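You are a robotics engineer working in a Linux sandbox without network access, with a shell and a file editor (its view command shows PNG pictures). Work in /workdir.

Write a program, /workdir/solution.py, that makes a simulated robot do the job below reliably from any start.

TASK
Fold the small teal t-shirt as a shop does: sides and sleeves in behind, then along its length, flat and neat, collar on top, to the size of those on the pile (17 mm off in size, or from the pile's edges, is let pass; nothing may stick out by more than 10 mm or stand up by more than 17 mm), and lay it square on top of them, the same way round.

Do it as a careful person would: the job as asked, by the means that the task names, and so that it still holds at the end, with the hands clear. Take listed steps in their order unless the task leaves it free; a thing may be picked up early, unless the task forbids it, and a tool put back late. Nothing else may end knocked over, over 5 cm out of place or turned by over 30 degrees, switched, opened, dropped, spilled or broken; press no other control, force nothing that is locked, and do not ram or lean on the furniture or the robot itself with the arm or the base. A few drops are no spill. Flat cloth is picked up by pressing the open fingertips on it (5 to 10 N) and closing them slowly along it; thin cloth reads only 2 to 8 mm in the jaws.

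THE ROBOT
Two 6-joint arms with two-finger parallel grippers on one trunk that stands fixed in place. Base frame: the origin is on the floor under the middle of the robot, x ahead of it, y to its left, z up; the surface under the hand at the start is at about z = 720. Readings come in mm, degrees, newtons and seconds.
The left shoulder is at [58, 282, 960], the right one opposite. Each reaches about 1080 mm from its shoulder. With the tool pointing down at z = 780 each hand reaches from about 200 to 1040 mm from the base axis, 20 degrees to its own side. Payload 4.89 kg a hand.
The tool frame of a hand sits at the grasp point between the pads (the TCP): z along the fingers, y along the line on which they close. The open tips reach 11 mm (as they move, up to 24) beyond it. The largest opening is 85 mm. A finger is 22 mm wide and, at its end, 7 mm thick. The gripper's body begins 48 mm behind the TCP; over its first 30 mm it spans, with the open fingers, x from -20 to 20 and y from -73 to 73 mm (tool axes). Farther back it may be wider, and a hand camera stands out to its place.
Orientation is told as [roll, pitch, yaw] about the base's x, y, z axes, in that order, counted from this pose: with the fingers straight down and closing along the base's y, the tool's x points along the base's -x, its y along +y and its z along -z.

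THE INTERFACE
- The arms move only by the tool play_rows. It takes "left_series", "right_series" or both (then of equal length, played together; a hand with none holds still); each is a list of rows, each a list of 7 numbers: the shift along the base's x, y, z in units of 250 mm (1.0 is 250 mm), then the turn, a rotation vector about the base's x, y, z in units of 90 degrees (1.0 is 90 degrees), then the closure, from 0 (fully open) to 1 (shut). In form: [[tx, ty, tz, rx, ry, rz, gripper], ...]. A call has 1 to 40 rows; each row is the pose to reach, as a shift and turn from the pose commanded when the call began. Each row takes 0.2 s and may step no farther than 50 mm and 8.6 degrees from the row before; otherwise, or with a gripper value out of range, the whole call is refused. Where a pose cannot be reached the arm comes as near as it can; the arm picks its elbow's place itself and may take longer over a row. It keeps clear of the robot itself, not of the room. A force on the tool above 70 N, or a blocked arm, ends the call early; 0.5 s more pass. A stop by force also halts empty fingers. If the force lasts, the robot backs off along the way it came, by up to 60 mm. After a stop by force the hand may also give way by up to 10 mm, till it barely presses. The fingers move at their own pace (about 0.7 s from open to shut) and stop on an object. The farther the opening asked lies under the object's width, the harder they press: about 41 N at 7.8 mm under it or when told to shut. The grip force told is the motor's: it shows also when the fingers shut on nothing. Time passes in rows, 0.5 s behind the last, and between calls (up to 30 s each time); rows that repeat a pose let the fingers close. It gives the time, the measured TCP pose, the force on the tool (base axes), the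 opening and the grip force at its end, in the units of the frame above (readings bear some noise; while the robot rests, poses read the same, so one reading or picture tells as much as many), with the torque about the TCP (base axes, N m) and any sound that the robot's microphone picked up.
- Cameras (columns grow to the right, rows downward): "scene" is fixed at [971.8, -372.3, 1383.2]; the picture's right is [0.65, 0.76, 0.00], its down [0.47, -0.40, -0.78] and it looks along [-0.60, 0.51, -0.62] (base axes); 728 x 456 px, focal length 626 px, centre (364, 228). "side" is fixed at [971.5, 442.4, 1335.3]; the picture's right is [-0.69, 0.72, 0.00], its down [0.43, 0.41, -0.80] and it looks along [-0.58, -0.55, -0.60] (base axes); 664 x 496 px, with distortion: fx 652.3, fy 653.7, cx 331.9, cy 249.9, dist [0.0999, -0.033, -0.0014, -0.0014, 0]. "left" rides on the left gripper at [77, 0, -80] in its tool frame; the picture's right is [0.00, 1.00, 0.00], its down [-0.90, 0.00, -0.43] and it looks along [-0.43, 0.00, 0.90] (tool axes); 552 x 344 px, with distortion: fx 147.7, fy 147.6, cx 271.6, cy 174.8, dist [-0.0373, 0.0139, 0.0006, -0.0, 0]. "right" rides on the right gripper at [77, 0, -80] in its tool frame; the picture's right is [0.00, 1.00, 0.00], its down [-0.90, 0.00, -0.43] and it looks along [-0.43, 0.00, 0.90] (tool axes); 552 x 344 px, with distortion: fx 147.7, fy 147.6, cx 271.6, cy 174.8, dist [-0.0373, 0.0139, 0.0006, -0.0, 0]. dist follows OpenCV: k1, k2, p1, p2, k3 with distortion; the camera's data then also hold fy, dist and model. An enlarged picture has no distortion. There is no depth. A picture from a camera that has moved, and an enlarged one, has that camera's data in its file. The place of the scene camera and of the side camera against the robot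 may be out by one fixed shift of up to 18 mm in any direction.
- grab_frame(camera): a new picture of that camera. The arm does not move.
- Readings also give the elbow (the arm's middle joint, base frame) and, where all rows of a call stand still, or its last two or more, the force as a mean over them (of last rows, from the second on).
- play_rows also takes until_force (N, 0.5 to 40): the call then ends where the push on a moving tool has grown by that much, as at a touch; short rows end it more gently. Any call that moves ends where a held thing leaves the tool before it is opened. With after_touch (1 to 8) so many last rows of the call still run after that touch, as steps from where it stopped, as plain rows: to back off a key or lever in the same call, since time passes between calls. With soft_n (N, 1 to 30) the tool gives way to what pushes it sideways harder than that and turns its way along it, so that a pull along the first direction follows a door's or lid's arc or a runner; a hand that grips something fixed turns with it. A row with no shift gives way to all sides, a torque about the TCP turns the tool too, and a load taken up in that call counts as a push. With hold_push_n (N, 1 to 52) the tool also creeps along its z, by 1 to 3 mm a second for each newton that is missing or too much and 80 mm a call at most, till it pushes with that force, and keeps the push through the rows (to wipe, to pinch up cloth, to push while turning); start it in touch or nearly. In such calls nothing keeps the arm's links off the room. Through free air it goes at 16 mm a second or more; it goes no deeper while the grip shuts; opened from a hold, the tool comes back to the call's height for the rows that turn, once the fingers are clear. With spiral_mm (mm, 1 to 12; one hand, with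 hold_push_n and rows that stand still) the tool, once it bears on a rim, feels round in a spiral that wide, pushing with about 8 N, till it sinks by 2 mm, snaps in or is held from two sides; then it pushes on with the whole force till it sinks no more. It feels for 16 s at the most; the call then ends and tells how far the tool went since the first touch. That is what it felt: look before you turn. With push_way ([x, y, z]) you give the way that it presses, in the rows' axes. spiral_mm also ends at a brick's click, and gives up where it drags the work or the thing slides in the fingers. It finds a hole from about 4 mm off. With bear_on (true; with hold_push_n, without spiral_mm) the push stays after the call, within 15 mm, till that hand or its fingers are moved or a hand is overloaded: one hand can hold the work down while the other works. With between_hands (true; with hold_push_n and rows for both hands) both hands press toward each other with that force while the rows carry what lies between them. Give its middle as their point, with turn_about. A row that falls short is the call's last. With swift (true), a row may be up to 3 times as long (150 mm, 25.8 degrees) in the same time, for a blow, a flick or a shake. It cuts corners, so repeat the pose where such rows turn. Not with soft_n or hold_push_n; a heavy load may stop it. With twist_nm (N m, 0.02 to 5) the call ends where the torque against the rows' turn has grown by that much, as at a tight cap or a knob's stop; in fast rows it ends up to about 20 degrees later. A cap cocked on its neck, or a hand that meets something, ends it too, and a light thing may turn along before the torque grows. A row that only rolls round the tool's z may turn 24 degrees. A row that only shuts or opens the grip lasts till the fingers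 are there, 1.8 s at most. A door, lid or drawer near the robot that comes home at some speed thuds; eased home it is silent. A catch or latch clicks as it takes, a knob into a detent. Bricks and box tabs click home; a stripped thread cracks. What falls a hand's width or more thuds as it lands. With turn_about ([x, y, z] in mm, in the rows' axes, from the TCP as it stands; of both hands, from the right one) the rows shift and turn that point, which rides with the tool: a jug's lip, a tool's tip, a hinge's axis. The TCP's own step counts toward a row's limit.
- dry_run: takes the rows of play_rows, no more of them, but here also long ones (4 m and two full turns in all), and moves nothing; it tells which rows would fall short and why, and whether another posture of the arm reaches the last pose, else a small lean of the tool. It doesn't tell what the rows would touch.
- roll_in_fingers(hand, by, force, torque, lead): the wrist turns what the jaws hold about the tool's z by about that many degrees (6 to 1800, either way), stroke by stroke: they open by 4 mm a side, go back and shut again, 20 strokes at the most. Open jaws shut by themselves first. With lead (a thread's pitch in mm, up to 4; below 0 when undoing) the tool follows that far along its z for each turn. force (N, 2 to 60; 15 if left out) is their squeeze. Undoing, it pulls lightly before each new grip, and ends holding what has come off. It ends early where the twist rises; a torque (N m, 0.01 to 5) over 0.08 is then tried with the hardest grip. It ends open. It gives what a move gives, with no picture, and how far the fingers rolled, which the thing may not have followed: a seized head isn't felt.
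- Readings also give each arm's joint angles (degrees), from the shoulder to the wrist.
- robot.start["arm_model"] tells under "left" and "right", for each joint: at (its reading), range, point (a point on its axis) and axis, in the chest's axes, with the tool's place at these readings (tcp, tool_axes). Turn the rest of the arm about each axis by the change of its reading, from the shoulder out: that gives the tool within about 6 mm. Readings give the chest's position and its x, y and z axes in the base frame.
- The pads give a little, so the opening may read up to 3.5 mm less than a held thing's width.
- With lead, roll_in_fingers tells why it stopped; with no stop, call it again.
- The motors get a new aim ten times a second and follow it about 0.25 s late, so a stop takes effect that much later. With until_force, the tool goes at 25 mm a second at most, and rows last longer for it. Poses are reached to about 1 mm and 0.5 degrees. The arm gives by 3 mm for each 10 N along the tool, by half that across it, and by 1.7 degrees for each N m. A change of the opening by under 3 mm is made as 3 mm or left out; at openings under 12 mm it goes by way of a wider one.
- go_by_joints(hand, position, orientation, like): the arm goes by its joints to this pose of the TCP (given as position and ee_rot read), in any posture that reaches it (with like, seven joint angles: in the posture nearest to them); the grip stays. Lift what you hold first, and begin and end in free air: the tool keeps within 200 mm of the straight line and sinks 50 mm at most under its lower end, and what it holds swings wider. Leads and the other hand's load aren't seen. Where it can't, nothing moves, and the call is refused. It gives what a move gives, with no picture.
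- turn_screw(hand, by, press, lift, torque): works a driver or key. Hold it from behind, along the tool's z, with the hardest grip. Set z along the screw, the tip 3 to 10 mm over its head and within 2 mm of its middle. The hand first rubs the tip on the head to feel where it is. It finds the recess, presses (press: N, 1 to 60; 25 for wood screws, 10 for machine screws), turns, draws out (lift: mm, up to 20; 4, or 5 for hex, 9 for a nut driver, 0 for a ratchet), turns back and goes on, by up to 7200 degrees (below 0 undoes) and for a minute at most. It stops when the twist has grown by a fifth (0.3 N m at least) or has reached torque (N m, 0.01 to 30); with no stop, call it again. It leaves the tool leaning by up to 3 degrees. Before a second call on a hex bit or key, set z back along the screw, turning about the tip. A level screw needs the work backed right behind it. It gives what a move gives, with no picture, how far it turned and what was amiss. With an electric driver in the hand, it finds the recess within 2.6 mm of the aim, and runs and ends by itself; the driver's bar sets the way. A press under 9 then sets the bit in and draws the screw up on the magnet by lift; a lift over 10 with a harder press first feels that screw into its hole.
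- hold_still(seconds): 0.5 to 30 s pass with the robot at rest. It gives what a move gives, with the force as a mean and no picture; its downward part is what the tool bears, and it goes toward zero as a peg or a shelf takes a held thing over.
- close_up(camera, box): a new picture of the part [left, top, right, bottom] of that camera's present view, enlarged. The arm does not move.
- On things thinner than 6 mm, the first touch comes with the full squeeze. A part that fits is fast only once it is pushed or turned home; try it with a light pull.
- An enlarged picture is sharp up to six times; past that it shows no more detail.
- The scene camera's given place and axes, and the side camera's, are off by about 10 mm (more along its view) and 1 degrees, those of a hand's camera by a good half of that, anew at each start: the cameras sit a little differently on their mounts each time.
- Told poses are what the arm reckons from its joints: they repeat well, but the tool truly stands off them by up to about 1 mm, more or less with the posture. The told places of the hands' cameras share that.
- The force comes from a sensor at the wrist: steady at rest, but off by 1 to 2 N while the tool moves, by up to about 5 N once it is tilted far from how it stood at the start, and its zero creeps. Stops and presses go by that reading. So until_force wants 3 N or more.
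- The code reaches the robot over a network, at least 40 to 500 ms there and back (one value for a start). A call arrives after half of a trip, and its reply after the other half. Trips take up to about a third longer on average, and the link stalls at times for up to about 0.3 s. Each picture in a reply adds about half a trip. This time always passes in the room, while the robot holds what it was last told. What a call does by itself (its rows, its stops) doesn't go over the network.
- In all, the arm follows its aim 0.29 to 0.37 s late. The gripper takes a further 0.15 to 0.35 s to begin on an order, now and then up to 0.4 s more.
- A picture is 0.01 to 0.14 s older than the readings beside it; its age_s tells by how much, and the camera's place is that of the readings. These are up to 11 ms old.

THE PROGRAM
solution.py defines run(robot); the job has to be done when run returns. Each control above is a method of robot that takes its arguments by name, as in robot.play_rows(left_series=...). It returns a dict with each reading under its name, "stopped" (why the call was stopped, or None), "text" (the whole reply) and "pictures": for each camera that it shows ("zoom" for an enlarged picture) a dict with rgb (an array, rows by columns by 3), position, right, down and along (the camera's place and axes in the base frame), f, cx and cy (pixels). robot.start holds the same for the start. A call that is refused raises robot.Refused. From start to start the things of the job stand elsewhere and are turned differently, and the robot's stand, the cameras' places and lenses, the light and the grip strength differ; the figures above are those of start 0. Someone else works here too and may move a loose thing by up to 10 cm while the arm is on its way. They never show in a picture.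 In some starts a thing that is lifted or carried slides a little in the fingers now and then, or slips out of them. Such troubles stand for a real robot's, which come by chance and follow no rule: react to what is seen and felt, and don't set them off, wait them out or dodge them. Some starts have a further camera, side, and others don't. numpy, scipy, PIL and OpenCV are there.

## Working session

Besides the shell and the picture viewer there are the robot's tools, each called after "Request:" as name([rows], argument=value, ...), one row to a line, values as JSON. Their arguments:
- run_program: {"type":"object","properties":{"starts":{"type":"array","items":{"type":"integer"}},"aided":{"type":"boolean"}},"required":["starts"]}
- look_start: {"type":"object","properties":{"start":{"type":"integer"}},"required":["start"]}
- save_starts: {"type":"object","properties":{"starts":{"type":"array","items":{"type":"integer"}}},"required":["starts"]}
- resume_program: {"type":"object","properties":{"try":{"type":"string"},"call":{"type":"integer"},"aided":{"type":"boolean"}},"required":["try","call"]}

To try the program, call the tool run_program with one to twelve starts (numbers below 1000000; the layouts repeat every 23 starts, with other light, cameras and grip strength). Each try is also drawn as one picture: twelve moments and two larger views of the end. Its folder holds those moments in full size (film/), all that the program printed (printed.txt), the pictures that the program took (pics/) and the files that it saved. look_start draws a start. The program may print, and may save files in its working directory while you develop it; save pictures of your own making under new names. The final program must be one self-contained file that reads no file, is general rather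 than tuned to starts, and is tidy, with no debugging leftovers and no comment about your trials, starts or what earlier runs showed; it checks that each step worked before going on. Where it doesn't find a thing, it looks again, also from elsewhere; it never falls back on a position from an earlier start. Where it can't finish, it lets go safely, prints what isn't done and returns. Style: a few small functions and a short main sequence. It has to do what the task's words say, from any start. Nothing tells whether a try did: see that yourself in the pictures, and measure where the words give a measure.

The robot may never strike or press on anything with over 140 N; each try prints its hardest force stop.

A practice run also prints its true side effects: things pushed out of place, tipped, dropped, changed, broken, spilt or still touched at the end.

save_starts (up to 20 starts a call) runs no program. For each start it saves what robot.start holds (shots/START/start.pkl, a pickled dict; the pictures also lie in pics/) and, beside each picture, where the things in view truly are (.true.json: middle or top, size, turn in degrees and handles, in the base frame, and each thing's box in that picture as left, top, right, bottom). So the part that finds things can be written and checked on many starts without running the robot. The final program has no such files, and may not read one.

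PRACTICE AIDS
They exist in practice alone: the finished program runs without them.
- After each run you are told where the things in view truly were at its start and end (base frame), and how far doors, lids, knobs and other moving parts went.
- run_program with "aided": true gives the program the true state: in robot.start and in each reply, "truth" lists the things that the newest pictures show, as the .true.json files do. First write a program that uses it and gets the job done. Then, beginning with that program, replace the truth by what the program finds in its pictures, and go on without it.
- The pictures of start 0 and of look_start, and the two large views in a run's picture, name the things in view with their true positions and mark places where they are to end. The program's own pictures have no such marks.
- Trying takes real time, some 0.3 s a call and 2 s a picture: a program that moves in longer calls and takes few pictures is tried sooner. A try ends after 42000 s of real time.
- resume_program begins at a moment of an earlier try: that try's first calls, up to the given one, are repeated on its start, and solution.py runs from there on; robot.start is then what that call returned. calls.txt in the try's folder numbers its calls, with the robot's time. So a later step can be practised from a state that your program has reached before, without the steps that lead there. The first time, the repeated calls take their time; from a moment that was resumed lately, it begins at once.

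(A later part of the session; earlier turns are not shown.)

```bash
cd /workdir/dev; sed -n 1,420p p_act.py
```

```text
# ---------------------------------------------------------------- looking

def parked(hand):
    return pose((250, 385 * SIDE[hand]), 300, gap=OPEN)


def approach(arms, spots):
    """Brings hands to these poses from above, once the other hand, unless it holds cloth, has gone aside."""
    ways = {hand: [arms.raised(hand, 90)] + [parked(hand)] * 3 for hand in HANDS if arms.at[hand][6] > 0}
    arms.move({**ways, **{hand: [arms.raised(hand, 90)] * 2 + [spot] * 2 for hand, spot in spots.items()}})


def view_from(arms, hand, spot):
    approach(arms, {hand: spot})
    arms.last_view = arms.picture(hand)
    return arms.last_view


def look(arms, centre, hand=None, z=6, height=385):
    """The shirt's points, seen from above a place, and from places round it till all of the shirt has shown."""
    pictures = []
    for shift in [(0, 0), (-90, 0), (120, 0), (0, -150), (0, 150)]:
        spot = pose(np.add(centre, shift), height, gap=OPEN)
        pictures.append(view_from(arms, hand or max(HANDS, key=lambda h: arms.spare_reach(h, spot)[0]), spot))
        points, complete = shirt_in(arms, pictures, z)
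        if complete:
            break
    if points is None:
        raise Failed('the teal shirt is nowhere to be seen')
    return points


def look_at_pile(arms, centre, height):
    """The pile's box, seen from above a place, or else from places round it."""
    for shift in [(0, 40), (-90, 90), (90, 90), (0, 160)]:
        found = pile_points(arms, view_from(arms, 'right', pose(np.add(centre, shift), 380, gap=OPEN)), height - RIM)
        if found:
            return pile_box(*found)
    raise Failed('the pile was not found')


def pile_height(arms, pictures):
    """How high the pile is, from where the rays to the middle of its top shirt meet."""
    found = [(arms.camera(picture)[0], pile_points(arms, picture, 50)) for picture in pictures]
    rays = np.array([(camera, [*pile_box(*top).centre, 50]) for camera, top in found if top])
    if len(rays) < 2:
        raise Failed("the pile's height could not be measured")
    cameras, middles = rays.swapaxes(0, 1)
    slopes = (middles - cameras) / (middles - cameras)[:, 2:]
    slopes -= slopes.mean(0)
    return 50 + RIM - (slopes * middles).sum() / ((slopes ** 2).sum() + 1e-4)


def first_look(arms):
    """Sets the table frame roughly, with the heap straight ahead; returns the heap's place."""
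    pictures = [dict(arms.robot.start['pictures'][hand], hand=hand) for hand in HANDS]
    for yaw, lean in [(0, -20), (0, 20), (60, 0), (-60, 0), (0, 0)]:
        patches = [shirt_points(arms, p, 25, centre=(600, 0), half=(500, 800)) for p in pictures]
        if any(patch is not None for patch in patches):
            heap = np.vstack([patch for patch in patches if patch is not None]).mean(0)
            edge = find_edge(arms, pictures, heap)
            if edge:
                arms.shift_frame(*edge)
                return np.array([np.linalg.norm(heap - edge[0]), 0])
        arms.move({hand: [pose(arms.at[hand], 385, yaw, (lean, 0), OPEN)] * 2 for hand in HANDS})
        pictures += [arms.picture(hand) for hand in HANDS]
    raise Failed("the shirt and the table's edge were not found")


def look_around(arms, heap):
    """Pictures the table from several sides, calibrates the cameras on that and refines the table frame."""
    pictures = []
    views = [(-60, 215, 385, 0, 0), (0, 190, 330, -75, 0), (0, 230, 260, 0, 14), (0, 250, 340, 65, 0)]
    for x, y, z, yaw, lean in views:
        arms.move({hand: [pose(heap + (x, y * side), z, yaw * side, (lean, 0), OPEN)] * 2
                   for hand, side in SIDE.items()})
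        pictures += [arms.picture(hand) for hand in HANDS]
    calibrate(arms, pictures)
    edge = find_edge(arms, pictures, heap)
    if edge:
        arms.shift_frame(*edge)
    return pictures


def survey(arms):
    """Sets the table frame on the free lane; returns the heap's place, the pile's box and its height."""
    heap = first_look(arms)
    pictures = look_around(arms, heap)
    sightings = [found[0].mean(0) for found in (pile_points(arms, picture, 50) for picture in pictures) if found]
    pile = look_at_pile(arms, np.median(sightings, 0) if sightings else parked('right')[:2], 60)
    half = (abs(pile.axis[0]) * pile.width + abs(pile.axis[1]) * pile.length) / 2
    arms.wall[1] = table_end(arms, pictures[1::2], pile.centre[1] - half - 25) - WALL_GAP
    pictures += [arms.last_view, view_from(arms, 'right', pose(pile.centre + (0, 170), 350, gap=OPEN))]
    height = pile_height(arms, pictures)
    pile = look_at_pile(arms, pile.centre, height)
    leftmost = left_bound(arms, pictures[::2], 200) - SPAN / 2 - 25
    between_arms = (arms.base['left'][1] + arms.base['right'][1]) / 2
    lane = min(max(between_arms, pile.centre[1] + half + SPAN / 2 + 45), leftmost)
    arms.wall[1] -= lane
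    arms.shift_frame((0, lane), 0)
    return heap - (0, lane), pile._replace(centre=pile.centre - (0, lane)), height


# ---------------------------------------------------------------- handling cloth

def over_edge(arms, hand, grip, bite):
    """The pose with the open fingertips pressed down, one on the table and one inside the cloth's edge."""
    z = np.interp(bite.gap, [30, 47], [-0.4, -1.4])
    middle = grip.edge - grip.outward * (bite.depth - bite.gap / 2)
    slants = np.arange(-45, 45.1, 0.5)
    for swing in sorted(range(-75, 76, 15), key=lambda angle: abs(angle - 1)):
        outward = toward(heading(grip.outward) + swing)
        yaw, along, tilt = jaw_yaw(outward, grip.yaw), perp(outward), outward * (grip.lean @ outward - bite.tilt)
        options = np.array([pose(middle, z, yaw, along * slant + tilt, bite.gap) for slant in slants])
        best = np.argmin(arms.shortfall(hand, options, 16) + np.abs(slants - grip.lean @ along) / 9)
        if arms.spare_reach(hand, options[best])[0] > 10:
            return options[best] + pose(along * np.clip(slants[best] / 2, -6, 6), 0)    # slanted, it stands on corners
    raise Failed(f'the {hand} hand does not reach the cloth')


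def seen_closely(arms, hand, grip):
    """The grip, set on the cloth's edge or corner as the hovering hand sees it."""
    points = shirt_points(arms, arms.picture(hand), centre=grip.edge, half=(70, 70), res=1.0)
    if points is not None:
        ahead, aside = (points - grip.edge) @ grip.outward, np.abs((points - grip.edge) @ perp(grip.outward))
        best = np.argmax(ahead - 0.9 * aside - 99 * (aside > 15))
        if -14 < ahead[best] < 30 and aside[best] <= 15:
            return grip._replace(edge=points[best])
    return grip


def touch_down(arms, spots):
    """Lowers the fingertips till they bear on the cloth; returns each hand's push, or None where it was stopped."""
    unloaded = {hand: arms.push(hand) for hand in spots}
    if not arms.move({hand: [spot + pose((0, 0), 18), spot, spot] for hand, spot in spots.items()}, [48, 11, 48]):
        return None
    for _ in range(3):
        light = [hand for hand in spots if arms.push(hand) - unloaded[hand] < 3]
        if light:
            arms.move({hand: [arms.shifted(hand, up=-1.5)] for hand in light})
    return {hand: arms.push(hand) - unloaded[hand] for hand in spots}


def pinch(arms, grips, bite, refine=True):
    """Presses the open fingertips across the cloth's edge, shuts them and lifts a little; retries a miss."""
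    if any(np.linalg.norm(a.edge - b.edge) < 80 for a, b in combinations(grips.values(), 2)):
        raise Mishap('the places to pinch lie too close together')
    for deeper in (0, 5, 10):
        approach(arms, {hand: over_edge(arms, hand, grip, bite) + pose((0, 0), 110) for hand, grip in grips.items()})
        aims = {hand: seen_closely(arms, hand, grip) if refine else grip for hand, grip in grips.items()}
        wider = bite._replace(depth=bite.depth + deeper, gap=bite.gap + deeper)
        pushes = touch_down(arms, {hand: over_edge(arms, hand, grip, wider) for hand, grip in aims.items()})
        if pushes:
            ease = {hand: (-grip.outward * bite.shove, np.clip((pushes[hand] - bite.force) / 3, -2.5, 3))
                    for hand, grip in grips.items()}
            arms.move({hand: [arms.shifted(hand, xy, up), arms.shifted(hand, xy, up, 0), arms.shifted(hand, xy, 17, 0)]
                       for hand, (xy, up) in ease.items()})
            grips = {hand: grip for hand, grip in grips.items() if not arms.holds(hand)}
        if not grips:
            return
    raise Mishap('the cloth could not be pinched')


def let_go(arms, onward, gap=28, up=70):
    """Opens the hands and draws them off the cloth, each along its own way."""
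    arms.move({hand: [arms.shifted(hand, way * far, high, gap) for far, high in [(0, 0), (26, 6), (34, up)]]
               for hand, way in onward.items()})


def carry(arms, ways, step=48):
    """Moves hands that hold cloth, and checks that they got there and still hold it."""
    arrived = arms.move(ways, step)
    if not all(arms.holds(hand) for hand in ways):
        raise Slipped('the shirt slipped from the fingers')
    if not arrived:
        raise Failed('an arm was stopped while carrying the shirt')


def hang_and_lay(arms, span, goal, yaws):
    """Lifts the shirt clear, pulls it taut and drags it in over the table's edge."""
    def abreast(*stations):
        return {hand: [pose((x, goal[1] + side * span / 2), z, yaws[hand], (lean, 0)) for x, z, lean in stations]
                for hand, side in SIDE.items()}

    carry(arms, {hand: [arms.raised(hand, 110), *way] for hand, way in abreast((0, 450, 0)).items()})
    arms.move({hand: [arms.shifted(hand, LEFT * side * 60)] for hand, side in SIDE.items()}, step=3, until_force=3)
    span = arms.at['left'][1] - arms.at['right'][1] - 5
    last = goal[0]
    while last > 0 and not all(arms.reaches(hand, way[0]) for hand, way in abreast((last, 8, -15)).items()):
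        last -= 10
    for out, low in [(-80, 110), (-70, 190), (-50, 260), (-10, 320), (50, 340)]:
        dip = [(out - 10, 380, 0), (out, low, 0), (out + 10 + low, 40, -15)]
        if arms.can_move(abreast(*dip)):
            break
    carry(arms, abreast(*dip, (last, 8, -15)))


def lay_out(arms, span, goal, yaws):
    hang_and_lay(arms, span, goal, yaws)
    let_go(arms, dict.fromkeys(HANDS, AHEAD), 32, 150)


def turn_over(arms, targets, height, bow=(0, 0)):
    """Carries the held edges over in an arc, which may bow aside."""
    reach = max(np.linalg.norm(target[:2] - arms.at[hand][:2]) for hand, target in targets.items())
    share = np.linspace(0, 1, int(reach / 35) + 3)[1:, None]
    along = share / 2 + (1 - np.cos(np.pi * share)) / 4
    arc = pose(bow, height - 16) * np.abs(np.sin(np.pi * share)) ** 0.6
    carry(arms, {hand: list(arms.at[hand] * (1 - along) + target * along + arc) for hand, target in targets.items()})


# ---------------------------------------------------------------- spreading

def take_heap(arms, points):
    """Pinches the two tips of the shirt that lie farthest apart, and returns the distance between the hands."""
    hull = cv2.convexHull(points.astype(np.float32))[:, 0]
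    tips = max(combinations(hull, 2), key=lambda pair: np.linalg.norm(pair[0] - pair[1]))
    tips = sorted(tips, key=lambda tip: -tip[1])
    across = -perp(unit(tips[0] - tips[1]))
    grips = {}
    for hand, tip, inset in zip(HANDS, tips, (20, 28)):
        middle = tip + inset * unit(points[np.linalg.norm(points - tip, axis=1) < 55].mean(0) - tip)
        grips[hand] = Grip(middle, across, heading(across) + FACING[hand], perp(across) * -8 * SIDE[hand])
    pinch(arms, grips, HEAP, refine=False)
    return np.linalg.norm(arms.at['left'][:2] - arms.at['right'][:2])


def hem_corners(points, outward):
    """The corners of the edge that faces this way, by the side they lie on; None where that is no open hem."""
    corners = {hand: extreme(points, outward + LEFT * SIDE[hand] * 0.8) for hand in HANDS}
    return corners if 250 < np.linalg.norm(corners['left'] - corners['right']) < 360 else None


def open_up(arms, points):
    """Shakes the heap out by its tips, then if need be by its sleeves, so that it lies open with the hem near."""
    hang_and_lay(arms, take_heap(arms, points), (400, 0), FACING)
    held = arms.at['left'][:2]
    let_go(arms, {'left': AHEAD}, 44)
    points = look(arms, (held[0] - 200, held[1]), 'left')
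    corners = hem_corners(points, -AHEAD)
    if corners and abs(corners['left'][0] - corners['right'][0]) < 55:
        let_go(arms, {'right': AHEAD}, 32, 150)
        return
    distance = np.linalg.norm(points - held, axis=1)
    sleeve = extreme(points[(distance > 130) & (distance < 205)], unit((-0.3, 1)))
    pinch(arms, {'left': Grip(sleeve + AHEAD * 12, LEFT, 0)}, LOOSE_SLEEVE)
    lay_out(arms, 370, (400, 0), FACING)


def hem_place(arms, pile):
    """Where the hem is to lie: far in but in easy reach, with the shirt clear of the pile."""
    def drawback(place):
        end, lane = place
        gap = min(clearance(pile, (x, lane - (SPAN / 2 if x < end - 250 else 165))) for x in range(0, end, 20))
        strain = max(20 - arms.spare_reach(hand, pose((end + 10, lane + 85 * SIDE[hand]), 0))[0] for hand in HANDS)
        return (3 * max(0, 50 - gap) + np.interp(strain, [30, 110, 400], [0, 50, 3000])
                + np.interp(end, [360, 390, 430, 480], [215, 65, 20, 0]) - 0.1 * lane)

    end, lane = min(product([360, *range(390, 481, 10)], range(-100, 1, 10)), key=drawback)
    if not all(arms.reaches(hand, pose((end - 30, lane + 140 * SIDE[hand]), 8)) for hand in HANDS):
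        raise Failed('the arms do not both reach far enough over the table to fold the shirt')
    return end, lane


def open_hem(points, outward):
    corners = hem_corners(points, outward)
    if not corners:
        raise Mishap('the hem does not lie open')
    return corners


def lay_by_hem(arms, points, way, goal):
    """Takes the hem, which faces this way, by its corners and lays the shirt out again, collar near."""
    corners = open_hem(points, way)
    along = unit(corners['left'] - corners['right'])
    outward = -perp(along) * way[0]
    pinch(arms, {hand: Grip(corners[hand] - along * SIDE[hand] * 16, outward, FACING[hand]) for hand in HANDS}, HEM)
    lay_out(arms, 260, goal, FACING)


def turn_by_hem(arms, points, goal):
    """Takes each near hem corner with the opposite hand and lays the shirt out again, collar near, same face up."""
    corners = open_hem(points, -AHEAD)
    outward = perp(unit(corners['left'] - corners['right']))
    first = max(HANDS, key=lambda hand: arms.spare_reach(hand, pose(corners[hand] + AHEAD * 230, 0))[0])
    second, side = OTHER[first], SIDE[first]
    inward = perp(outward) * -side
    leans = {hand: LEFT * -15 * SIDE[hand] for hand in HANDS}       # these keep the wrists apart
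    pinch(arms, {first: Grip(corners[second] + inward * 16, outward, FACING[first])}, HEM)
    yaw, bearing = arms.at[first][3], heading(-inward)
    carry(arms, {first: [pose(corners[first] + toward(bearing + turn) * radius, z, yaw + turn, leans[first])
                         for turn, radius, z in [(12 * side, 265, 70), (45 * side, 230, 130), (85 * side, 230, 120)]]})
    near = shirt_points(arms, view_from(arms, second, pose(corners[first], 150, FACING[first], leans[second], 32)),
                        centre=corners[first], half=(90, 90), res=1.0)
    corner = corners[first] if near is None else extreme(near, outward + inward * 0.6)
    pinch(arms, {second: Grip(corner - inward * 16, outward, FACING[first], leans[second])}, HEM)
    middle = (arms.at[first][:2] + arms.at[second][:2]) / 2
    carry(arms, {hand: [pose(middle + toward(side * angle) * radius, z, side * yaw, leans[hand] * (1 - angle / 90))
                        for angle, z, yaw in [(0, 200, first_yaw), (45, 380, 45), (90, 450, 90)]]
                 for hand, radius, first_yaw in [(first, 115, 0), (second, -115, -40)]})
    lay_out(arms, 260, goal, dict.fromkeys(HANDS, FACING[second]))


def whole(box):
    """The shirt's box, made up by what of its collar end hangs over the table's edge."""
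    hidden = np.clip(LENGTH - box.length, 0, 45) * ((box.centre + box.axis * box.length / 2)[0] < -10)
    return box._replace(centre=box.centre + box.axis * hidden / 2, length=box.length + hidden)


def body_box(points):
    """The flat shirt's box, its axis from the middle of the hem end to the middle of the collar, where that shows."""
    box = fit_box(points, -AHEAD, (0.1, 0.5))
    stations = np.array([-0.3 * box.length, box.length / 2 - 20])
    middle = profile(points, box.centre, box.axis, stations).mean(1)
    slope = np.diff(middle)[0] / np.diff(stations)[0] * (box.length > LENGTH - 15)
    return whole(box._replace(centre=box.centre + perp(box.axis) * (middle[0] - slope * stations[0]),
                              axis=unit(box.axis + slope * perp(box.axis))))


def lies_flat(points):
    """Whether the outline is that of a spread t-shirt with the collar near."""
    body = body_box(points)
    bounds = profile(points, body.centre, body.axis, np.array([-0.4, -0.1, 0.22, 0.48]) * body.length)
    hem, waist, sleeves, collar = np.diff(bounds)[:, 0]
    return body.axis[0] < -0.97 and 420 < body.length < 465 and min(hem, waist) > 285 and sleeves > 315 and collar < 180


def lies_smooth(points):
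    """Whether the flat shirt has no pleats and both its sleeves stand well out."""
    body = body_box(points)
    along, across = (points - body.centre) @ body.axis + body.length / 2, (points - body.centre) @ perp(body.axis)
    return 4 * ((np.abs(across) < 160) & (along < 370)).sum() > AREA and min(across.max(), -across.min()) > 182


def spread(arms, heap, pile):
    """Brings the shirt to lie flat and face down, collar near; returns its points."""
    goal = hem_place(arms, pile)
    open_up(arms, look(arms, heap, z=8, height=330))
    points = look(arms, (220, 0))
    if shows_print(arms, arms.last_view):
        lay_by_hem(arms, points, -AHEAD, goal)
    else:
        turn_by_hem(arms, points, goal)
    for tries_left in (2, 1, 0):
        points = look(arms, (goal[0] - 200, goal[1]))
        if shows_print(arms, arms.last_view):
            raise Mishap('the shirt lies face up')
        if lies_flat(points) and (lies_smooth(points) or not tries_left):
            return points
        if tries_left:
            lay_by_hem(arms, points, AHEAD, goal)
    raise Mishap('the shirt does not lie flat')


# ---------------------------------------------------------------- folding

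class Side:
    """One hand's half of the flat shirt. Places on it are so far from the collar's end and so far out."""

    def __init__(self, flat, hand, crease):
        self.flat, self.hand, self.crease, self.body = flat, hand, crease, body_box(flat)
        self.collar = self.body.centre + self.body.axis * self.body.length / 2
        self.outward = -perp(self.body.axis) * SIDE[hand]
        self.hip = self.body.length - 55

    def place(self, station, out):
        return self.collar - self.body.axis * station + self.outward * out

    def station(self, points):
        return (self.collar - points) @ self.body.axis

    def bound(self, points, station):
        """How far out the cloth reaches at this station."""
        bounds = profile(points, self.collar, self.body.axis, np.arange(-15, 16, 5) - station)
        return abs(np.median(bounds[:, HANDS.index(self.hand)]))

    def sleeve_tip(self, points, beyond=0):
        stations = self.station(points)
        return extreme(points[(stations > beyond) & (stations < 200)], self.outward + self.body.axis / 5)


def fold_edge(arms, side, points):
    """Turns the side's edge in, held near the hem."""
    hand, edge = side.hand, side.bound(points, side.hip)
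    pinch(arms, {hand: Grip(side.place(side.hip, edge), side.outward, 0)}, SIDE_EDGE)
    target = side.place(side.hip - 4, 2 * side.crease - edge + 6)
    turn_over(arms, {hand: pose(target, 16, arms.at[hand][3], side.outward * 25)}, 50)


def fold_sleeve(arms, side, points, pile):
    """Turns the sleeve in, back to the station that it was dragged from, and draws it on till the crease is right."""
    hand, outward = side.hand, side.outward
    dragged = np.clip(side.station(side.sleeve_tip(points)) - side.station(side.sleeve_tip(side.flat)), 15, 58)
    tip = side.sleeve_tip(points, 100 + min(dragged, 50))
    inset = max(0, 52 - clearance(pile, tip))
    pinch(arms, {hand: Grip(tip - outward * inset, outward, 0)}, SLEEVE, refine=not inset)
    span = (arms.at[hand][:2] - side.collar) @ outward
    station = side.station(arms.at[hand][:2]) - dragged + np.interp(span + inset, [180, 200], [-5, 3])
    target = pose(side.place(station, 2 * side.crease - span + 20), 24, arms.at[hand][3])
    turn_over(arms, {hand: target}, 80, -side.body.axis * dragged * 0.4)
    for gain, lean in [(1.5, 0), (2, 45)]:
        near = shirt_points(arms, arms.wide_picture(hand), centre=side.place(120, side.crease), half=(130, 70), res=1.0)
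        excess = 0 if near is None else side.bound(near, 85) - side.crease
        target = target + pose(-outward * np.clip(gain * excess, 0, 40), 0, 0, outward * lean)
        carry(arms, {hand: [target]})


def fold_side(arms, side, points, pile):
    """Turns one side in, first its edge, then its sleeve, each again if it still sticks out; returns the points."""
    def sticks_out(stations):
        return max(side.bound(points, station) for station in stations) > side.crease + 35

    for turn, stations in [(fold_edge, [side.hip]), (partial(fold_sleeve, pile=pile), [60, 100, 140, 180])]:
        for _ in range(3):
            if sticks_out(stations):
                with suppress(Slipped):
                    turn(arms, side, points)
                let_go(arms, {side.hand: -side.outward})
```

```bash
cd /workdir/dev; sed -n 420,610p p_act.py
```

```text
                let_go(arms, {side.hand: -side.outward})
                points = look(arms, side.body.centre, side.hand, z=8)
        if sticks_out(stations):
            raise Mishap(f'the {side.hand} side does not stay folded')
    return points


def fold_sides(arms, flat, pile):
    """Folds both sides in, to the pile's width; returns the strip's points."""
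    left = Side(flat, 'left', (pile.width - SPREAD) / 2)
    points = fold_side(arms, left, flat, pile)
    excess = np.mean([left.bound(points, station) for station in (70, 110, 150)]) - left.crease
    return fold_side(arms, Side(flat, 'right', left.crease - np.clip(excess / 2, -4, 5)), points, pile)


def fold_length(arms, points, pile):
    """Turns the hem over onto the collar end; returns the packet's box, its axis toward the crease."""
    strip = whole(fit_box(points, -AHEAD, (0.5, 0.87)))
    sideways = {hand: -perp(strip.axis) * SIDE[hand] for hand in HANDS}
    crease = strip.centre + strip.axis * (strip.length / 2 - pile.length - 2)
    middle = np.median(profile(points, strip.centre, strip.axis, np.arange(30, 131, 20) - strip.length / 2).mean(1))
    across = (points - strip.centre) @ perp(strip.axis) - middle
    hem = {hand: extreme(points[np.abs(across + SIDE[hand] * 52) < 5], -strip.axis) for hand in HANDS}
    pinch(arms, {hand: Grip(hem[hand], -strip.axis, FACING[hand], way * -9) for hand, way in sideways.items()}, STRIP)
    apart = (arms.at['left'][:2] - arms.at['right'][:2]) @ sideways['left']
    flaps = {hand: (crease - arms.at[hand][:2]) @ strip.axis for hand in HANDS}
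    square = {hand: jaw_yaw(strip.axis, FACING[hand]) for hand in HANDS}
    yaws = {hand: yaw - 0.4 * (arms.at[hand][3] - yaw) for hand, yaw in square.items()}     # a fold mirrors the bite
    turn_over(arms, {hand: pose(crease + strip.axis * flaps[hand] + way * apart / 2, 26, yaws[hand],
                                strip.axis * -35 - way * 9) for hand, way in sideways.items()}, 140)
    let_go(arms, dict.fromkeys(HANDS, strip.axis))
    along = (look(arms, strip.centre + strip.axis * strip.length / 4, z=14, height=300) - strip.centre) @ strip.axis
    ends = np.percentile(along, 1) - 3, max(np.percentile(along, 99.9) + 2, strip.length / 2 - 2)
    if ends[1] - ends[0] > pile.length + 60:
        raise Mishap('the length fold did not hold')
    return Box(strip.centre + strip.axis * np.mean(ends), -strip.axis, ends[1] - ends[0], strip.width)


def fold(arms, heap, pile):
    """Spreads and folds the shirt, beginning anew after a mishap; returns the packet's box."""
    for tries_left in (2, 1, 0):
        try:
            return fold_length(arms, fold_sides(arms, spread(arms, heap, pile), pile), pile)
        except Mishap as problem:
            if not tries_left:
                raise
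            print('Beginning anew:', problem)
            withdraw(arms)
            heap = look(arms, (220, 0)).mean(0)


# ---------------------------------------------------------------- stacking

def crease_pose(arms, hand, box, along, z, pitch, hold):
    """A pose on the crease. Reach and room are gained by pitching about it, as any other turn would skew the layers."""
    skew = hold.skew * toward(np.interp(z, [90, 125], [0, 90]))
    place = box.centre + box.axis * (along - skew[0]) + perp(box.axis) * hold.across
    pitch = min(pitch, hold.pitch)
    pitches = np.arange(pitch - 15, np.interp(z, [0, 220], [46, 77]), 1.5)
    turns = (Rotation.from_euler('ZYX', [(heading(box.axis), -option, hold.slant) for option in pitches], degrees=True)
             * Rotation.from_euler('z', FACING[hand], degrees=True))
    options = np.array([pose(place, z + skew[1], *attitude(turn)) for turn in turns])
    return options[np.argmin(arms.shortfall(hand, options) + np.abs(pitches - pitch) / 9)]


def laying_way(arms, hand, pile, height, length, hold, lack=0):
    """The poses that hang the shirt's ends over the pile's far edge and draw its crease to the near one."""
    far, near = pile.length / 2 + 25 - 1.3 * lack, 24 - length / 2
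    return np.array([crease_pose(arms, hand, pile, along, height + up, pitch, hold) for along, up, pitch in [
        (far - 60, 260, 20), (far, 255, 20), (far, 185 + min(50, 2 * lack), 20),
        (near + 140, 165, 25), (near + 75, 90, 35), (near + 28, 26, 45), (near, 20, 45)]])


def crease_grip(packet, hand, hold):
    return Grip(packet.centre + packet.axis * packet.length / 2 + perp(packet.axis) * hold.across, packet.axis,
                heading(packet.axis) + FACING[hand], perp(packet.axis) * hold.slant)


def choose_holds(arms, packet, pile, height):
    """How the hands hold the crease, slanted as little as lets them lay it; also how much reach or room each lacks."""
    def feasible(hand, hold):
        slant = over_edge(arms, hand, crease_grip(packet, hand, hold), CREASE)[4:6] @ perp(packet.axis)
        hold = hold._replace(slant=slant)
        return hold, arms.shortfall(hand, laying_way(arms, hand, pile, height, pile.length, hold)).max()

    def best(hand, *choices):
        options = [feasible(hand, hold) for hold in starmap(Hold, product(*choices))]
        return min(options, key=lambda option: option[1] - option[0].pitch + abs(option[0].across) / 99)

    right, cramped = best('right', range(5, -29, -3), (45, 3), (-66,))
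    left, lack = best('left', np.arange(np.clip(right.slant - 10, -30, -5), -31, -3), (right.pitch,), (66, 78))
    return {'left': left, 'right': right}, {'left': lack, 'right': cramped}


def slide_pile(arms, pile, height, shift):
    """Slides the whole pile a little, with the fingertips pressed on its middle."""
    spot = pose(pile.centre - shift / 2, height, heading(pile.axis), gap=OPEN)
    approach(arms, {'right': spot + pose((0, 0), 60)})
    arms.move({'right': [spot + pose((0, 0), 25)]})
    arms.move({'right': [spot + pose((0, 0), -25)]}, step=3, until_force=3)
    arms.move({'right': [arms.at['right']] * 4 + [arms.shifted('right', shift)]}, step=8, hold_push_n=8)
    arms.resync('right')
    arms.move({'right': [arms.shifted('right', up=60)]})
    return look_at_pile(arms, pile.centre + shift, height)


def bring_in_reach(arms, packet, pile, height):
    """Finds the pile again, and slides it a little where an arm lacks the reach or the room to lay the shirt on it."""
    pile = look_at_pile(arms, pile.centre, height)
    lack = choose_holds(arms, packet, pile, height)[1]
    wanted = unit(arms.base['left'][:2] - pile.centre) * lack['left'] + LEFT * lack['right']
    goal = pile.centre + unit(wanted) * min(np.linalg.norm(wanted) + 8, NUDGE)
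    for _ in range(2):
        if np.linalg.norm(wanted) > 12 and np.linalg.norm(goal - pile.centre) > 8:
            pile = slide_pile(arms, pile, height, goal - pile.centre)
    return pile


def lift_packet(arms, packet, height, holds):
    """Pinches the crease and lifts the folded shirt till it hangs clear of the pile; returns the holds as taken."""
    pinch(arms, {hand: crease_grip(packet, hand, hold) for hand, hold in holds.items()}, CREASE, refine=False)
    middle, sideways = np.mean([arms.at[hand][:2] for hand in HANDS], 0), perp(packet.axis)
    holds = {hand: Hold(at[4:6] @ sideways, holds[hand].pitch, (at[:2] - packet.centre) @ sideways,
                        (at[:2] - middle) @ packet.axis) for hand, at in arms.at.items()}
    carry(arms, {hand: [crease_pose(arms, hand, packet, along, height + up, 0, hold)
                        for along, up in [(80, 70), (30, 190), (30, 260)]] for hand, hold in holds.items()}, 35)
    return holds


def stack(arms, packet, pile, height):
    """Lays the folded shirt on the pile from the far edge, so that the collar comes on top; returns the holds."""
    holds, lack = choose_holds(arms, packet, pile, height)
    holds = lift_packet(arms, packet, height, holds)
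    sway = 1.5 + min(5, lack['right'] / 8) - 0.18 * holds['right'].slant    # slanted fingers push the cloth aside
    aim = pile._replace(centre=pile.centre + perp(pile.axis) * sway)
    carry(arms, {hand: list(laying_way(arms, hand, aim, height, packet.length, hold, lack['left']))
                 for hand, hold in holds.items()}, [35, 35, 20] + [22] * 4)
    let_go(arms, dict.fromkeys(HANDS, -pile.axis), 26)
    return holds


def pat(arms, pile, height, holds):
    """Presses the folds down along both sides, each hand as far as it reaches."""
    holds = {hand: Hold(hold.slant, hold.pitch, SIDE[hand] * (pile.width / 2 - 20)) for hand, hold in holds.items()}
    for along, z in zip(np.linspace(20 - pile.length / 2, 55, 4), (9, 11, 11, 11)):
        spots = {hand: crease_pose(arms, hand, pile, along, height, 12, hold) + pose((0, 0), 0, gap=12)
                 for hand, hold in holds.items()}
        arms.move({hand: [spot + pose((0, 0), up) for up in (65, 40, z, z, 65)] for hand, spot in spots.items()
                   if hand == 'right' or arms.spare_reach(hand, spot)[0] > 8}, step=[48, 48, 16, 16, 48])
    arms.move({hand: [arms.shifted(hand, LEFT * 60, 85)] for hand in HANDS})


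def check_result(arms, pile, height):
    points = look(arms, pile.centre + (0, 30), 'right', z=height + 12, height=380) - pile.centre
    for way, size in [(pile.axis, pile.length), (perp(pile.axis), pile.width)]:
        ends = np.percentile(points @ way, (0.1, 99.9))
        if max(abs(ends[1] - ends[0] - size), *np.abs(np.abs(ends) - size / 2)) > TOLERANCE:
            raise Failed("the shirt lies on the pile, but is off the pile's size or edges")
    if not shows_print(arms, arms.last_view):
        raise Failed('the shirt lies on the pile, but not with its front on top')


def withdraw(arms):
    """Sets down what the hands still hold and takes them clear."""
    holding = [hand for hand in HANDS if arms.at[hand][6] == 0]
    if holding:
        to_lane = (200, 0) - np.mean([arms.at[hand][:2] for hand in holding], 0)
        if min(arms.at[hand][2] for hand in holding) > 120:
            arms.move({hand: [arms.shifted(hand, to_lane), arms.shifted(hand, to_lane, 90 - arms.at[hand][2])]
                       for hand in holding})
        arms.move({hand: [arms.shifted(hand, gap=40)] * 2 for hand in holding})
    arms.move({hand: [arms.raised(hand, 150), parked(hand)] for hand in HANDS})


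def run(robot):
    arms = Arms(robot)
    try:
        heap, pile, height = survey(arms)
        packet = fold(arms, heap, pile)
        pile = bring_in_reach(arms, packet, pile, height)
        holds = stack(arms, packet, pile, height)
        pat(arms, pile, height, holds)
        check_result(arms, pile, height)
    except (Failed, robot.Refused) as problem:
        print('Not done:', problem)
    withdraw(arms)
```

```bash
cd /workdir/dev; cat end.py; echo ------; cat fl2.py; echo -----; cat vis.py; echo ----; cat mont.py; echo ---; sed -n 1,192p tail.py; ls /workdir /workdir/runs 2>/dev/null | head -60
```

```text
import sys
from fin import *
exec(open('p_act.py').read())
def last_pile(L):
    m=re.findall(r'= look_at_pile Box\(centre=\((.*?)\), axis=\((.*?)\), length=\((.*?)\), width=\((.*?)\)\)',L)[-1]
    return Box(*[np.array(eval(x)) for x in m])
if __name__=='__main__':
  run=sys.argv[1]; S=sys.argv[2:] or sorted([d.split('start')[1] for d in glob.glob(f'../runs/{run}_start*')],key=int); ims=[]
  for s in S:
    d=f'../runs/{run}_start{s}'; a,P=pics(d); L=open(d+'/log.txt').read(); m=packet_of(L)
    fn=[p for p in P if 'check_result' in p[1]][-1:]
    if not fn: print(s,'no end',re.findall('PRINT.*',L)); continue
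    h=m[-1]; pile=last_pile(L); b=framed(a,pile.centre,pile.axis); p=fn[0]
    pts=shirt_points(b,dict(load(p[2]),hand=p[3]),h+12,centre=(0,0),half=(170,150),res=1.0)
    x=np.percentile(pts[:,0],(.03,99.97)); y=np.percentile(pts[:,1],(.03,99.97))
    pr=profile(pts,np.zeros(2),AHEAD,[-85,-40,0,40,75])
    sh=[pts[abs(pts[:,1]-c)<3][:,0].max() for c in(72,-72)]
    out='s%-3s size %3.0f x %3.0f | near %3.0f far %3.0f left %3.0f right %3.0f | L %s R %s shoulders %3.0f %3.0f'%(s,np.ptp(x),np.ptp(y),-x[0]-114.5,x[1]-114.5,y[1]-94.5,-y[0]-94.5,(pr[:,1]-94.5).round().astype(int),(-pr[:,0]-94.5).round().astype(int),*sh)
    t=re.findall(r'^      T (\[\[.*?\]\]) neck (\[.*?\]) open \S+ top (\S+)',L,re.M)
    if t:
        Q=np.array(eval(t[-1][0])+[eval(t[-1][1])],float); F=lambda q:'(%d %d)'%((q[:2]-pile.centre)@pile.axis,(q[:2]-pile.centre)@perp(pile.axis))
        out+=' hem '+F(Q[0])+F(Q[1])+' neck '+F(Q[4])+' top %d'%(float(t[-1][2])-782)
    print(out)
    im=tile(b,p[2],p[3],(0,0),(150,125),0.8,h+12,f's{s}',0); cv2.rectangle(im,(156-118,187-143),(156+118,187+143),(255,255,255),1); ims.append(im)
  mont(ims,6,'v.png',(312,375))
------
from lk import *
exec(open('p_act.py').read())
for run in sys.argv[1:]:
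  for d in sorted(glob.glob(f'../runs/{run}_start*')):
    a,P=pics(d,'spread>look')
    for p in P:
        points=shirt_points(a,dict(load(p[2]),hand=p[3])); body=body_box(points)
        bounds = profile(points, body.centre, body.axis, np.array([-0.4, -0.1, 0.22, 0.48]) * body.length); w=np.diff(bounds)[:,0]
        if p[0]<50 or body.length<390: continue
        along, across = (points - body.centre) @ body.axis + body.length / 2, (points - body.centre) @ perp(body.axis)
        print(d[8:].replace('_start',' '),p[0],'L %.0f'%body.length,w.round().astype(int),'area',4 * ((np.abs(across) < 160) & (along < 370)).sum()//100,'sl %.0f %.0f'%(-across.min(),across.max()),'FS'[0]*int(lies_flat(points))+'S'*int(lies_smooth(points)),end=' | ')
    print()
-----
import numpy as np, cv2, json, pickle
def load(path):
    p=json.load(open(path[:-4]+'.json'))
    p={k:(np.array(v) if isinstance(v,list) else v) for k,v in p.items()}
    p['rgb']=cv2.imread(path)[:,:,::-1].copy(); return p
def project(p,P):
    d=np.asarray(P,float)-p['position']; z=d@p['along']
    x=d@p['right']/np.maximum(z,1e-3); y=d@p['down']/np.maximum(z,1e-3)
    r2=x*x+y*y; ok=(z>20)&(r2<5.5)
    if 'dist' in p:
        k1,k2,p1,p2,k3=p['dist']; s=1+k1*r2+k2*r2*r2+k3*r2**3
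        x,y=x*s+2*p1*x*y+p2*(r2+2*x*x),y*s+p1*(r2+2*y*y)+2*p2*x*y
    u=np.where(ok,p['cx']+p['f']*x,-1e4); v=np.where(ok,p['cy']+p.get('fy',p['f'])*y,-1e4)
    return u,v
def ortho(p,z=720,x=(150,1200),y=(-800,800),res=2.0):
    X,Y=np.meshgrid(np.arange(x[1],x[0],-res),np.arange(y[1],y[0],-res),indexing='ij')
    u,v=project(p,np.dstack([X,Y,np.full_like(X,z)]))
    return cv2.remap(p['rgb'],u.astype(np.float32)-.5,v.astype(np.float32)-.5,cv2.INTER_LINEAR)
def grid(im,x=(150,1200),y=(-800,800),res=2.0,step=100):
    im=im[:,:,::-1].copy()
    for gx in range(int(np.ceil(x[0]/step))*step,int(x[1]),step):
        r=int((x[1]-gx)/res); im[r,::4]=(0,255,255); cv2.putText(im,str(gx),(0,r),0,.35,(0,255,255))
    for gy in range(int(np.ceil(y[0]/step))*step,int(y[1]),step):
        c=int((y[1]-gy)/res)
        if c<im.shape[1]: im[::4,c]=(0,255,255); cv2.putText(im,str(gy),(c,10),0,.35,(0,255,255))
    return im
----
import cv2, numpy as np, sys
def mont(ims, cols, out, size=None):
    if size is None: size=(ims[0].shape[1], ims[0].shape[0])
    ims=[cv2.resize(i,size,interpolation=cv2.INTER_AREA) for i in ims]
    while len(ims)%cols: ims.append(np.zeros_like(ims[0]))
    cv2.imwrite(out,np.vstack([np.hstack(ims[i:i+cols]) for i in range(0,len(ims),cols)]))
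---


# ================================================================ dev only
import time, json, traceback, inspect
TUNE = {}
VARIANTS = {}
#VARIANTS#
_T0 = time.time()
_ARMS = []


def note(*a):
    with open('log.txt', 'a') as f:
        print(*a, file=f)


class Spy:
    def __init__(s, robot):
        s.r, s.start, s.Refused, s.n, s.last = robot, robot.start, robot.Refused, 0, None
        s.truth(robot.start)

    def truth(s, r):
        for t in r.get('truth', []) or []:
            if 'teal' in t['name'] and _ARMS:
                L = lambda p: np.round(_ARMS[0].local(p)).astype(int).tolist()
                line = f"      T {[L(p) for p in t.get('own_corners', [])]} neck {L(t['neck']) if 'neck' in t else None} open {t.get('lies_open')} top {t.get('top_z')}"
                if line != s.last:
                    note(line)
                s.last = line

    def __getattr__(s, name):
        def call(**k):
            r = getattr(s.r, name)(**k)
            s.n += 1
            who = '>'.join(f.function for f in inspect.stack()[1:7][::-1] if f.function not in ('g', '<lambda>', 'carried', 'laid', 'turned', 'move', 'run', '_run', 'carry', 'picture', '<module>', '<listcomp>', '<dictcomp>'))
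            if name == 'play_rows':
                a = _ARMS[0]
                keep = a.reading, dict(a.at)
                a.reading = r
                out = []
                for h in HANDS:
                    if h + '_series' in k:
                        a.resync(h)
                        out.append(f"{h[0]}{np.round(a.at[h][:6]).astype(int).tolist()} F{r[h + '_force']} w{r[h + '_grip_width']}".replace(', ', ' '))
                a.reading, a.at = keep
                note(f"{s.n} [{time.time() - _T0:.0f}s t={r['t']:.1f}] {who}", *out, (r['stopped'] or '')[:60],
                     [l[:150] for l in r['text'].split('\n') if 'short' in l] or '')
            elif name == 'dry_run':
                note(s.n, 'dry', r['text'][:130])
            else:
                note(s.n, name, k.get('camera'), who)
            s.truth(r)
            return r
        return call


_init, _run = Arms.__init__, run


def _spy_init(s, robot):
    _ARMS[:] = [s]
    _init(s, robot)


Arms.__init__ = _spy_init
_shift = Arms.shift_frame


def _spy_shift(s, *a):
    _shift(s, *a)
    note('FRAME', json.dumps([s.origin.round(1).tolist(), round(float(s.turn.as_rotvec(degrees=True)[2]), 2),
                              {h: m.round(2).tolist() for h, m in s.mount.items()}]))


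Arms.shift_frame = _spy_shift


def _tell(name):
    f = globals()[name]

    def g(*a, **k):
        r = f(*a, **k)
        with np.printoptions(precision=2, suppress=True):
            note('   =', name, str(r).replace('array', '').replace('np.float64', '')[:260])
        return r
    globals()[name] = g


for _n in ('survey', 'look_at_pile', 'hem_place', 'lies_flat', 'lies_smooth', 'hem_corners', 'seen_closely', 'table_end', 'pile_height', 'touch_down'):
    _tell(_n)


def _shot():
    r = _ARMS[0].robot
    r.grab_frame(camera='side' if 'side' in r.start['pictures'] else 'scene')


def _zoom(point, size=260):
    a = _ARMS[0]
    for cam in ('scene', 'side'):
        c = a.robot.start['pictures'].get(cam)
        if c and 'position' in c:
            d = a.turn.apply(point) + a.origin - c['position']
            u, v, w = [d @ np.array(c[k]) for k in ('right', 'down', 'along')]
            x, y, r = c['cx'] + c['f'] * u / w, c['cy'] + c['f'] * v / w, c['f'] * size / w
            H, W = c['rgb'].shape[:2]
            box = [int(max(0, x - r)), int(max(0, y - r * .8)), int(min(W, x + r)), int(min(H, y + r * .8))]
            if box[2] - box[0] > 40 and box[3] - box[1] > 40:
                try:
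                    a.robot.close_up(camera=cam, box=box)
                except Exception as e:
                    note('zoom', e)


_carry = carry


def carry(arms, ways, *a):
    _carry(arms, ways, *a)
    who = [f.function for f in inspect.stack()[1:2]]
    if 'stack' in who and arms.at['left'][2] < 150:
        p = np.mean([arms.at[h][:3] for h in ways], 0)
        _zoom(np.r_[p[:2] + (60 * (p[2] < 120), 0), max(p[2] - 110, 40)], 200)


_stack, _pat, _fold_side = stack, pat, fold_side


def print(*a):
    note('PRINT', *a)


def note(*a):
    with open('log.txt', 'a') as f:
        f.write(' '.join(map(str, a)) + '\n')


def _stereo(arms, pile, height):
    for dx, dy in ((35, 75), (35, -5), (-35, 35)):
        spot = pose(pile.centre + (dx + 15, dy), height + 200, gap=OPEN)
        view_from(arms, 'right', spot)


def fold_side(arms, side, points, pile):
    with np.printoptions(precision=3, suppress=True):
        note('   = body', side.body, side.hand, round(side.crease, 1))
    points = _fold_side(arms, side, points, pile)
    note('   = bounds', [round(side.bound(points, x)) for x in (60, 100, 140, 180, 260, side.hip)])
    return points


_choose = choose_holds


def choose_holds(*a):
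    holds, lack = _choose(*a)
    note('   = hold', round(holds['right'].slant), holds['right'].pitch, round(lack['right']), round(holds['left'].slant), holds['left'].across, round(lack['left']))
    return holds, lack


def stack(arms, packet, pile, height):
    note('   = packet', packet, pile, height)
    return _stack(arms, packet, pile, height)


def pat(arms, pile, height, holds):
    _pat(arms, pile, height, holds)

    arms.move({h: [parked(h)] for h in HANDS})
    _zoom(np.r_[pile.centre, height], 170)


def run(robot):
    key = tuple(round(x) for h in HANDS for x in robot.start[h + '_position'])
    TUNE.update(VARIANTS.get(key, {}))
    note('KEY', key, VARIANTS.get(key, {}))
    try:
        globals().get('experiment', _run)(Spy(robot))
    except Exception:
        note(traceback.format_exc())


def resumed(robot, frame):
    """Arms for a resumed try."""
    robot.start = dict(robot.start, pictures={h: dict(f=147.7, cx=271.6, cy=174.8) for h in HANDS + ('side',)})
    arms = Arms(robot)
    arms.mount = {h: np.array(m) for h, m in frame[2].items()}
    arms.shift_frame(frame[0][:2], frame[1])
    for h in HANDS:
        w = robot.start[h + '_grip_width']
        arms.at[h][6] = 0 if w < 15 else min(w, OPEN)
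    return arms
/workdir:
__pycache__
dev
pics
runs
shots
solution.py
start0

/workdir/runs:
002_start1
004_start0
005_start0
005_start2
005_start3
005_start8
007_start0
007_start115
007_start138
007_start161
007_start184
007_start207
007_start23
007_start230
007_start253
007_start46
007_start69
007_start92
008_start0
008_start115
008_start138
008_start161
008_start184
008_start207
008_start23
008_start230
008_start253
008_start46
008_start69
008_start92
009_start0
010_start0
011_start0
012_start0
013_start0
013_start10
013_start11
013_start13
013_start15
013_start17
013_start18
013_start20
013_start4
013_start5
013_start6
013_start9
014_start0
014_start1
014_start11
```

```bash
cd /workdir/dev; time timeout 500 python3 fl2.py 025 026; cat fin.py; cat lk.py; ls ../runs/026_start60 ; ls ../runs/026_start60/pics | tail -12; head -20 ../runs/026_start60/calls.txt
```

```text
025 105 62 L 439 [300 314 472 120] area 1138 sl 246 238 FS | 
025 112 62 L 439 [304 310 420 118] area 1132 sl 230 210 FS | 
025 133 62 L 439 [308 318 428   2] area 1156 sl 237 209 FS | 
025 156 61 L 439 [322 324 422   2] area 1170 sl 236 202 FS | 
025 52 64 L 441 [280 318 436 124] area 1146 sl 201 241 S | 025 52 77 L 444 [299 315 373 130] area 1140 sl 194 205 FS | 
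025 53 62 L 439 [310 320 442 114] area 1155 sl 242 238 FS | 
025 63 83 L 466 [ 50 215 296   6] area 669 sl 215 125  | 
025 73 62 L 443 [313 319 429 120] area 1167 sl 239 209 FS | 
025 78 62 L 439 [316 322 392 151] area 1145 sl 223 202 FS | 
025 80 62 L 444 [306 312 404 116] area 1132 sl 224 205 FS | 
025 82 62 L 441 [311 319 435 120] area 1144 sl 241 201 FS | 
025 84 62 L 445 [318 318 378 134] area 1158 sl 206 192 FS | 
026 101 62 L 439 [292 302 392 126] area 1109 sl 227 189 F | 026 101 75 L 441 [290 300 360 128] area 1097 sl 197 193 F | 026 101 88 L 439 [284 300 378  24] area 1096 sl 201 197  | 026 101 93 L 439 [282 300 376 108] area 1099 sl 203 197  | 026 101 119 L 463 [ 70 155 180  54] area 521 sl 113 95  | 026 101 121 L 424 [141 176 182   2] area 575 sl 99 98  | 026 101 149 L 468 [ 94 338 167   2] area 750 sl 134 268  | 
026 107 61 L 438 [319 321 395 114] area 1167 sl 176 228 F | 026 107 73 L 435 [322 324 350 124] area 1157 sl 171 196 F | 026 107 85 L 438 [320 320 350 130] area 1158 sl 176 192 F | 
026 128 63 L 439 [304 313 467 138] area 1143 sl 244 236 FS | 
026 135 62 L 441 [319 316 442 120] area 1170 sl 220 239 FS | 
026 151 61 L 439 [296 302 380 116] area 1118 sl 214 176 F | 026 151 73 L 441 [320 314 376 138] area 1149 sl 215 177 F | 026 151 85 L 434 [318 310 366 146] area 1151 sl 204 181 F | 
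026 179 62 L 439 [320 322 410  10] area 1171 sl 228 212 FS | 
026 202 61 L 439 [308 310 384   2] area 1118 sl 203 223 FS | 
026 60 61 L 443 [316 318 470 124] area 1171 sl 230 240 FS | 
026 67 62 L 447 [318 320 460 122] area 1165 sl 226 244 FS | 
026 76 62 L 445 [298 310 428 122] area 1119 sl 243 204 FS | 
026 86 61 L 446 [317 321 443 116] area 1160 sl 214 237 FS | 
026 96 62 L 437 [304 312 428 120] area 1145 sl 215 227 FS | 
import sys
from lk import *
def packet_of(L):
    m=re.findall(r'= packet Box\(centre=array\((.*?)\), axis=array\((.*?)\), length=(.*?), width=(.*?)\) Box\(centre=array\((.*?)\), axis=array\((.*?)\), length=(.*?), width=(.*?)\) (.*)',L)
    return [np.array(eval(x)) for x in m[-1]] if m else None
def framed(a,cc,aa):
    b=Arms.__new__(Arms); b.origin=a.origin+a.turn.apply([*cc,0]); b.turn=a.turn*Rotation.from_euler('z',heading(aa),degrees=True); b.mount=a.mount; return b
if __name__=='__main__':
    run=sys.argv[1]; S=sys.argv[2:] or sorted([d.split('start')[1] for d in glob.glob(f'../runs/{run}_start*')],key=int)
    ims=[]
    for s in S:
        d=f'../runs/{run}_start{s}'; a,P=pics(d); L=open(d+'/log.txt').read(); m=packet_of(L)
        if not m: continue
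        c,ax,ln,w,pc,pax,pl,pw,h=m
        pk=[p for p in P if 'fold_length' in p[1]][-1:]; fn=[p for p in P if 'check_result' in p[1]][-1:]
        if not fn: continue
        for p,cc,aa,z in((pk[0],c,ax,14),(fn[0],pc,pax,h+10)):
            im=tile(framed(a,cc,aa),p[2],p[3],(0,0),(150,125),1.0,z,f's{s}',0); cv2.rectangle(im,(125-94,150-114),(125+94,150+114),(255,255,255),1); ims.append(im)
    mont(ims,6,'v.png',(250,300))
import sys,re,glob,json,os
from p_base import *
from vis import load
from mont import mont
import pickle
def arms_of(d):
    L=open(d+'/log.txt').read(); o,ang,m=json.loads(re.findall(r'FRAME (.*)',L)[-1])
    a=Arms.__new__(Arms); a.origin=np.array(o); a.turn=Rotation.from_euler('z',ang,degrees=True); a.mount={h:np.array(v) for h,v in m.items()}
    return a,L
def pics(d,pat='look>view_from'):
    a,L=arms_of(d); Z=sorted(glob.glob(d+'/pics/*_zoom.png')); C=re.findall(r'^(\d+) close_up (\w+) (.*)$',L,re.M)
    Z=Z[len(Z)-len(C):]
    return a,[(int(n),who,f,h) for (n,h,who),f in zip(C,Z) if re.search(pat,who)]
def tile(a,f,h,centre=(220,0),half=(300,300),res=2,z=6,label='',step=100):
    rgb,grid=top_view(a,dict(load(f),hand=h),z,centre,half,res); g=rgb[is_teal(rgb)]
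    im=np.clip(rgb*(150/np.percentile(g[:,1],70) if len(g)>50 else 1),0,255).astype(np.uint8)
    if step:
        im[np.abs((grid[:,0,0]+res/2)%step)<res,::6]=255; im[::6,np.abs((grid[0,:,1]+res/2)%step)<res]=255
    im=im[::-1,::-1,::-1].copy(); cv2.putText(im,label,(2,im.shape[0]-4),0,.4,(0,255,255)); return im
if __name__=='__main__':
    run=sys.argv[1]; idx=[int(i) for i in sys.argv[2].split(',')]; res=float(sys.argv[3]); cols=int(sys.argv[4]); S=sys.argv[5:] or sorted([d.split('start')[1] for d in glob.glob(f'../runs/{run}_start*')],key=int)
    ims=[]
    for s in S:
        a,P=pics(f'../runs/{run}_start{s}')
        for i in idx:
            ims.append(tile(a,P[i][2],P[i][3],res=res,label=f's{s} #{P[i][0]}') if -len(P)<=i<len(P) else np.zeros((10,10,3),np.uint8))
    mont(ims,cols,'v.png',(int(600/res),)*2)
calls.txt
film
film.png
log.txt
pics
printed.txt
solution.py
143_zoom.json
143_zoom.png
150_zoom.json
150_zoom.png
151_zoom.json
151_zoom.png
160_zoom.json
160_zoom.png
161_zoom.json
161_zoom.png
163_zoom.json
163_zoom.png
1 2.1 s play_rows
2 2.3 s close_up
3 2.6 s close_up
4 5.8 s play_rows
5 6.0 s close_up
6 6.4 s close_up
7 9.8 s play_rows
8 10.0 s close_up
9 10.3 s close_up
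10 13.3 s play_rows
11 13.5 s close_up
12 13.8 s close_up
13 23.9 s play_rows
14 24.1 s close_up
15 26.5 s play_rows
16 26.7 s close_up
17 30.1 s play_rows
18 30.3 s close_up
19 34.7 s play_rows
20 35.0 s close_up
real	0m10.313s
user	0m9.642s
sys	0m0.689s
```

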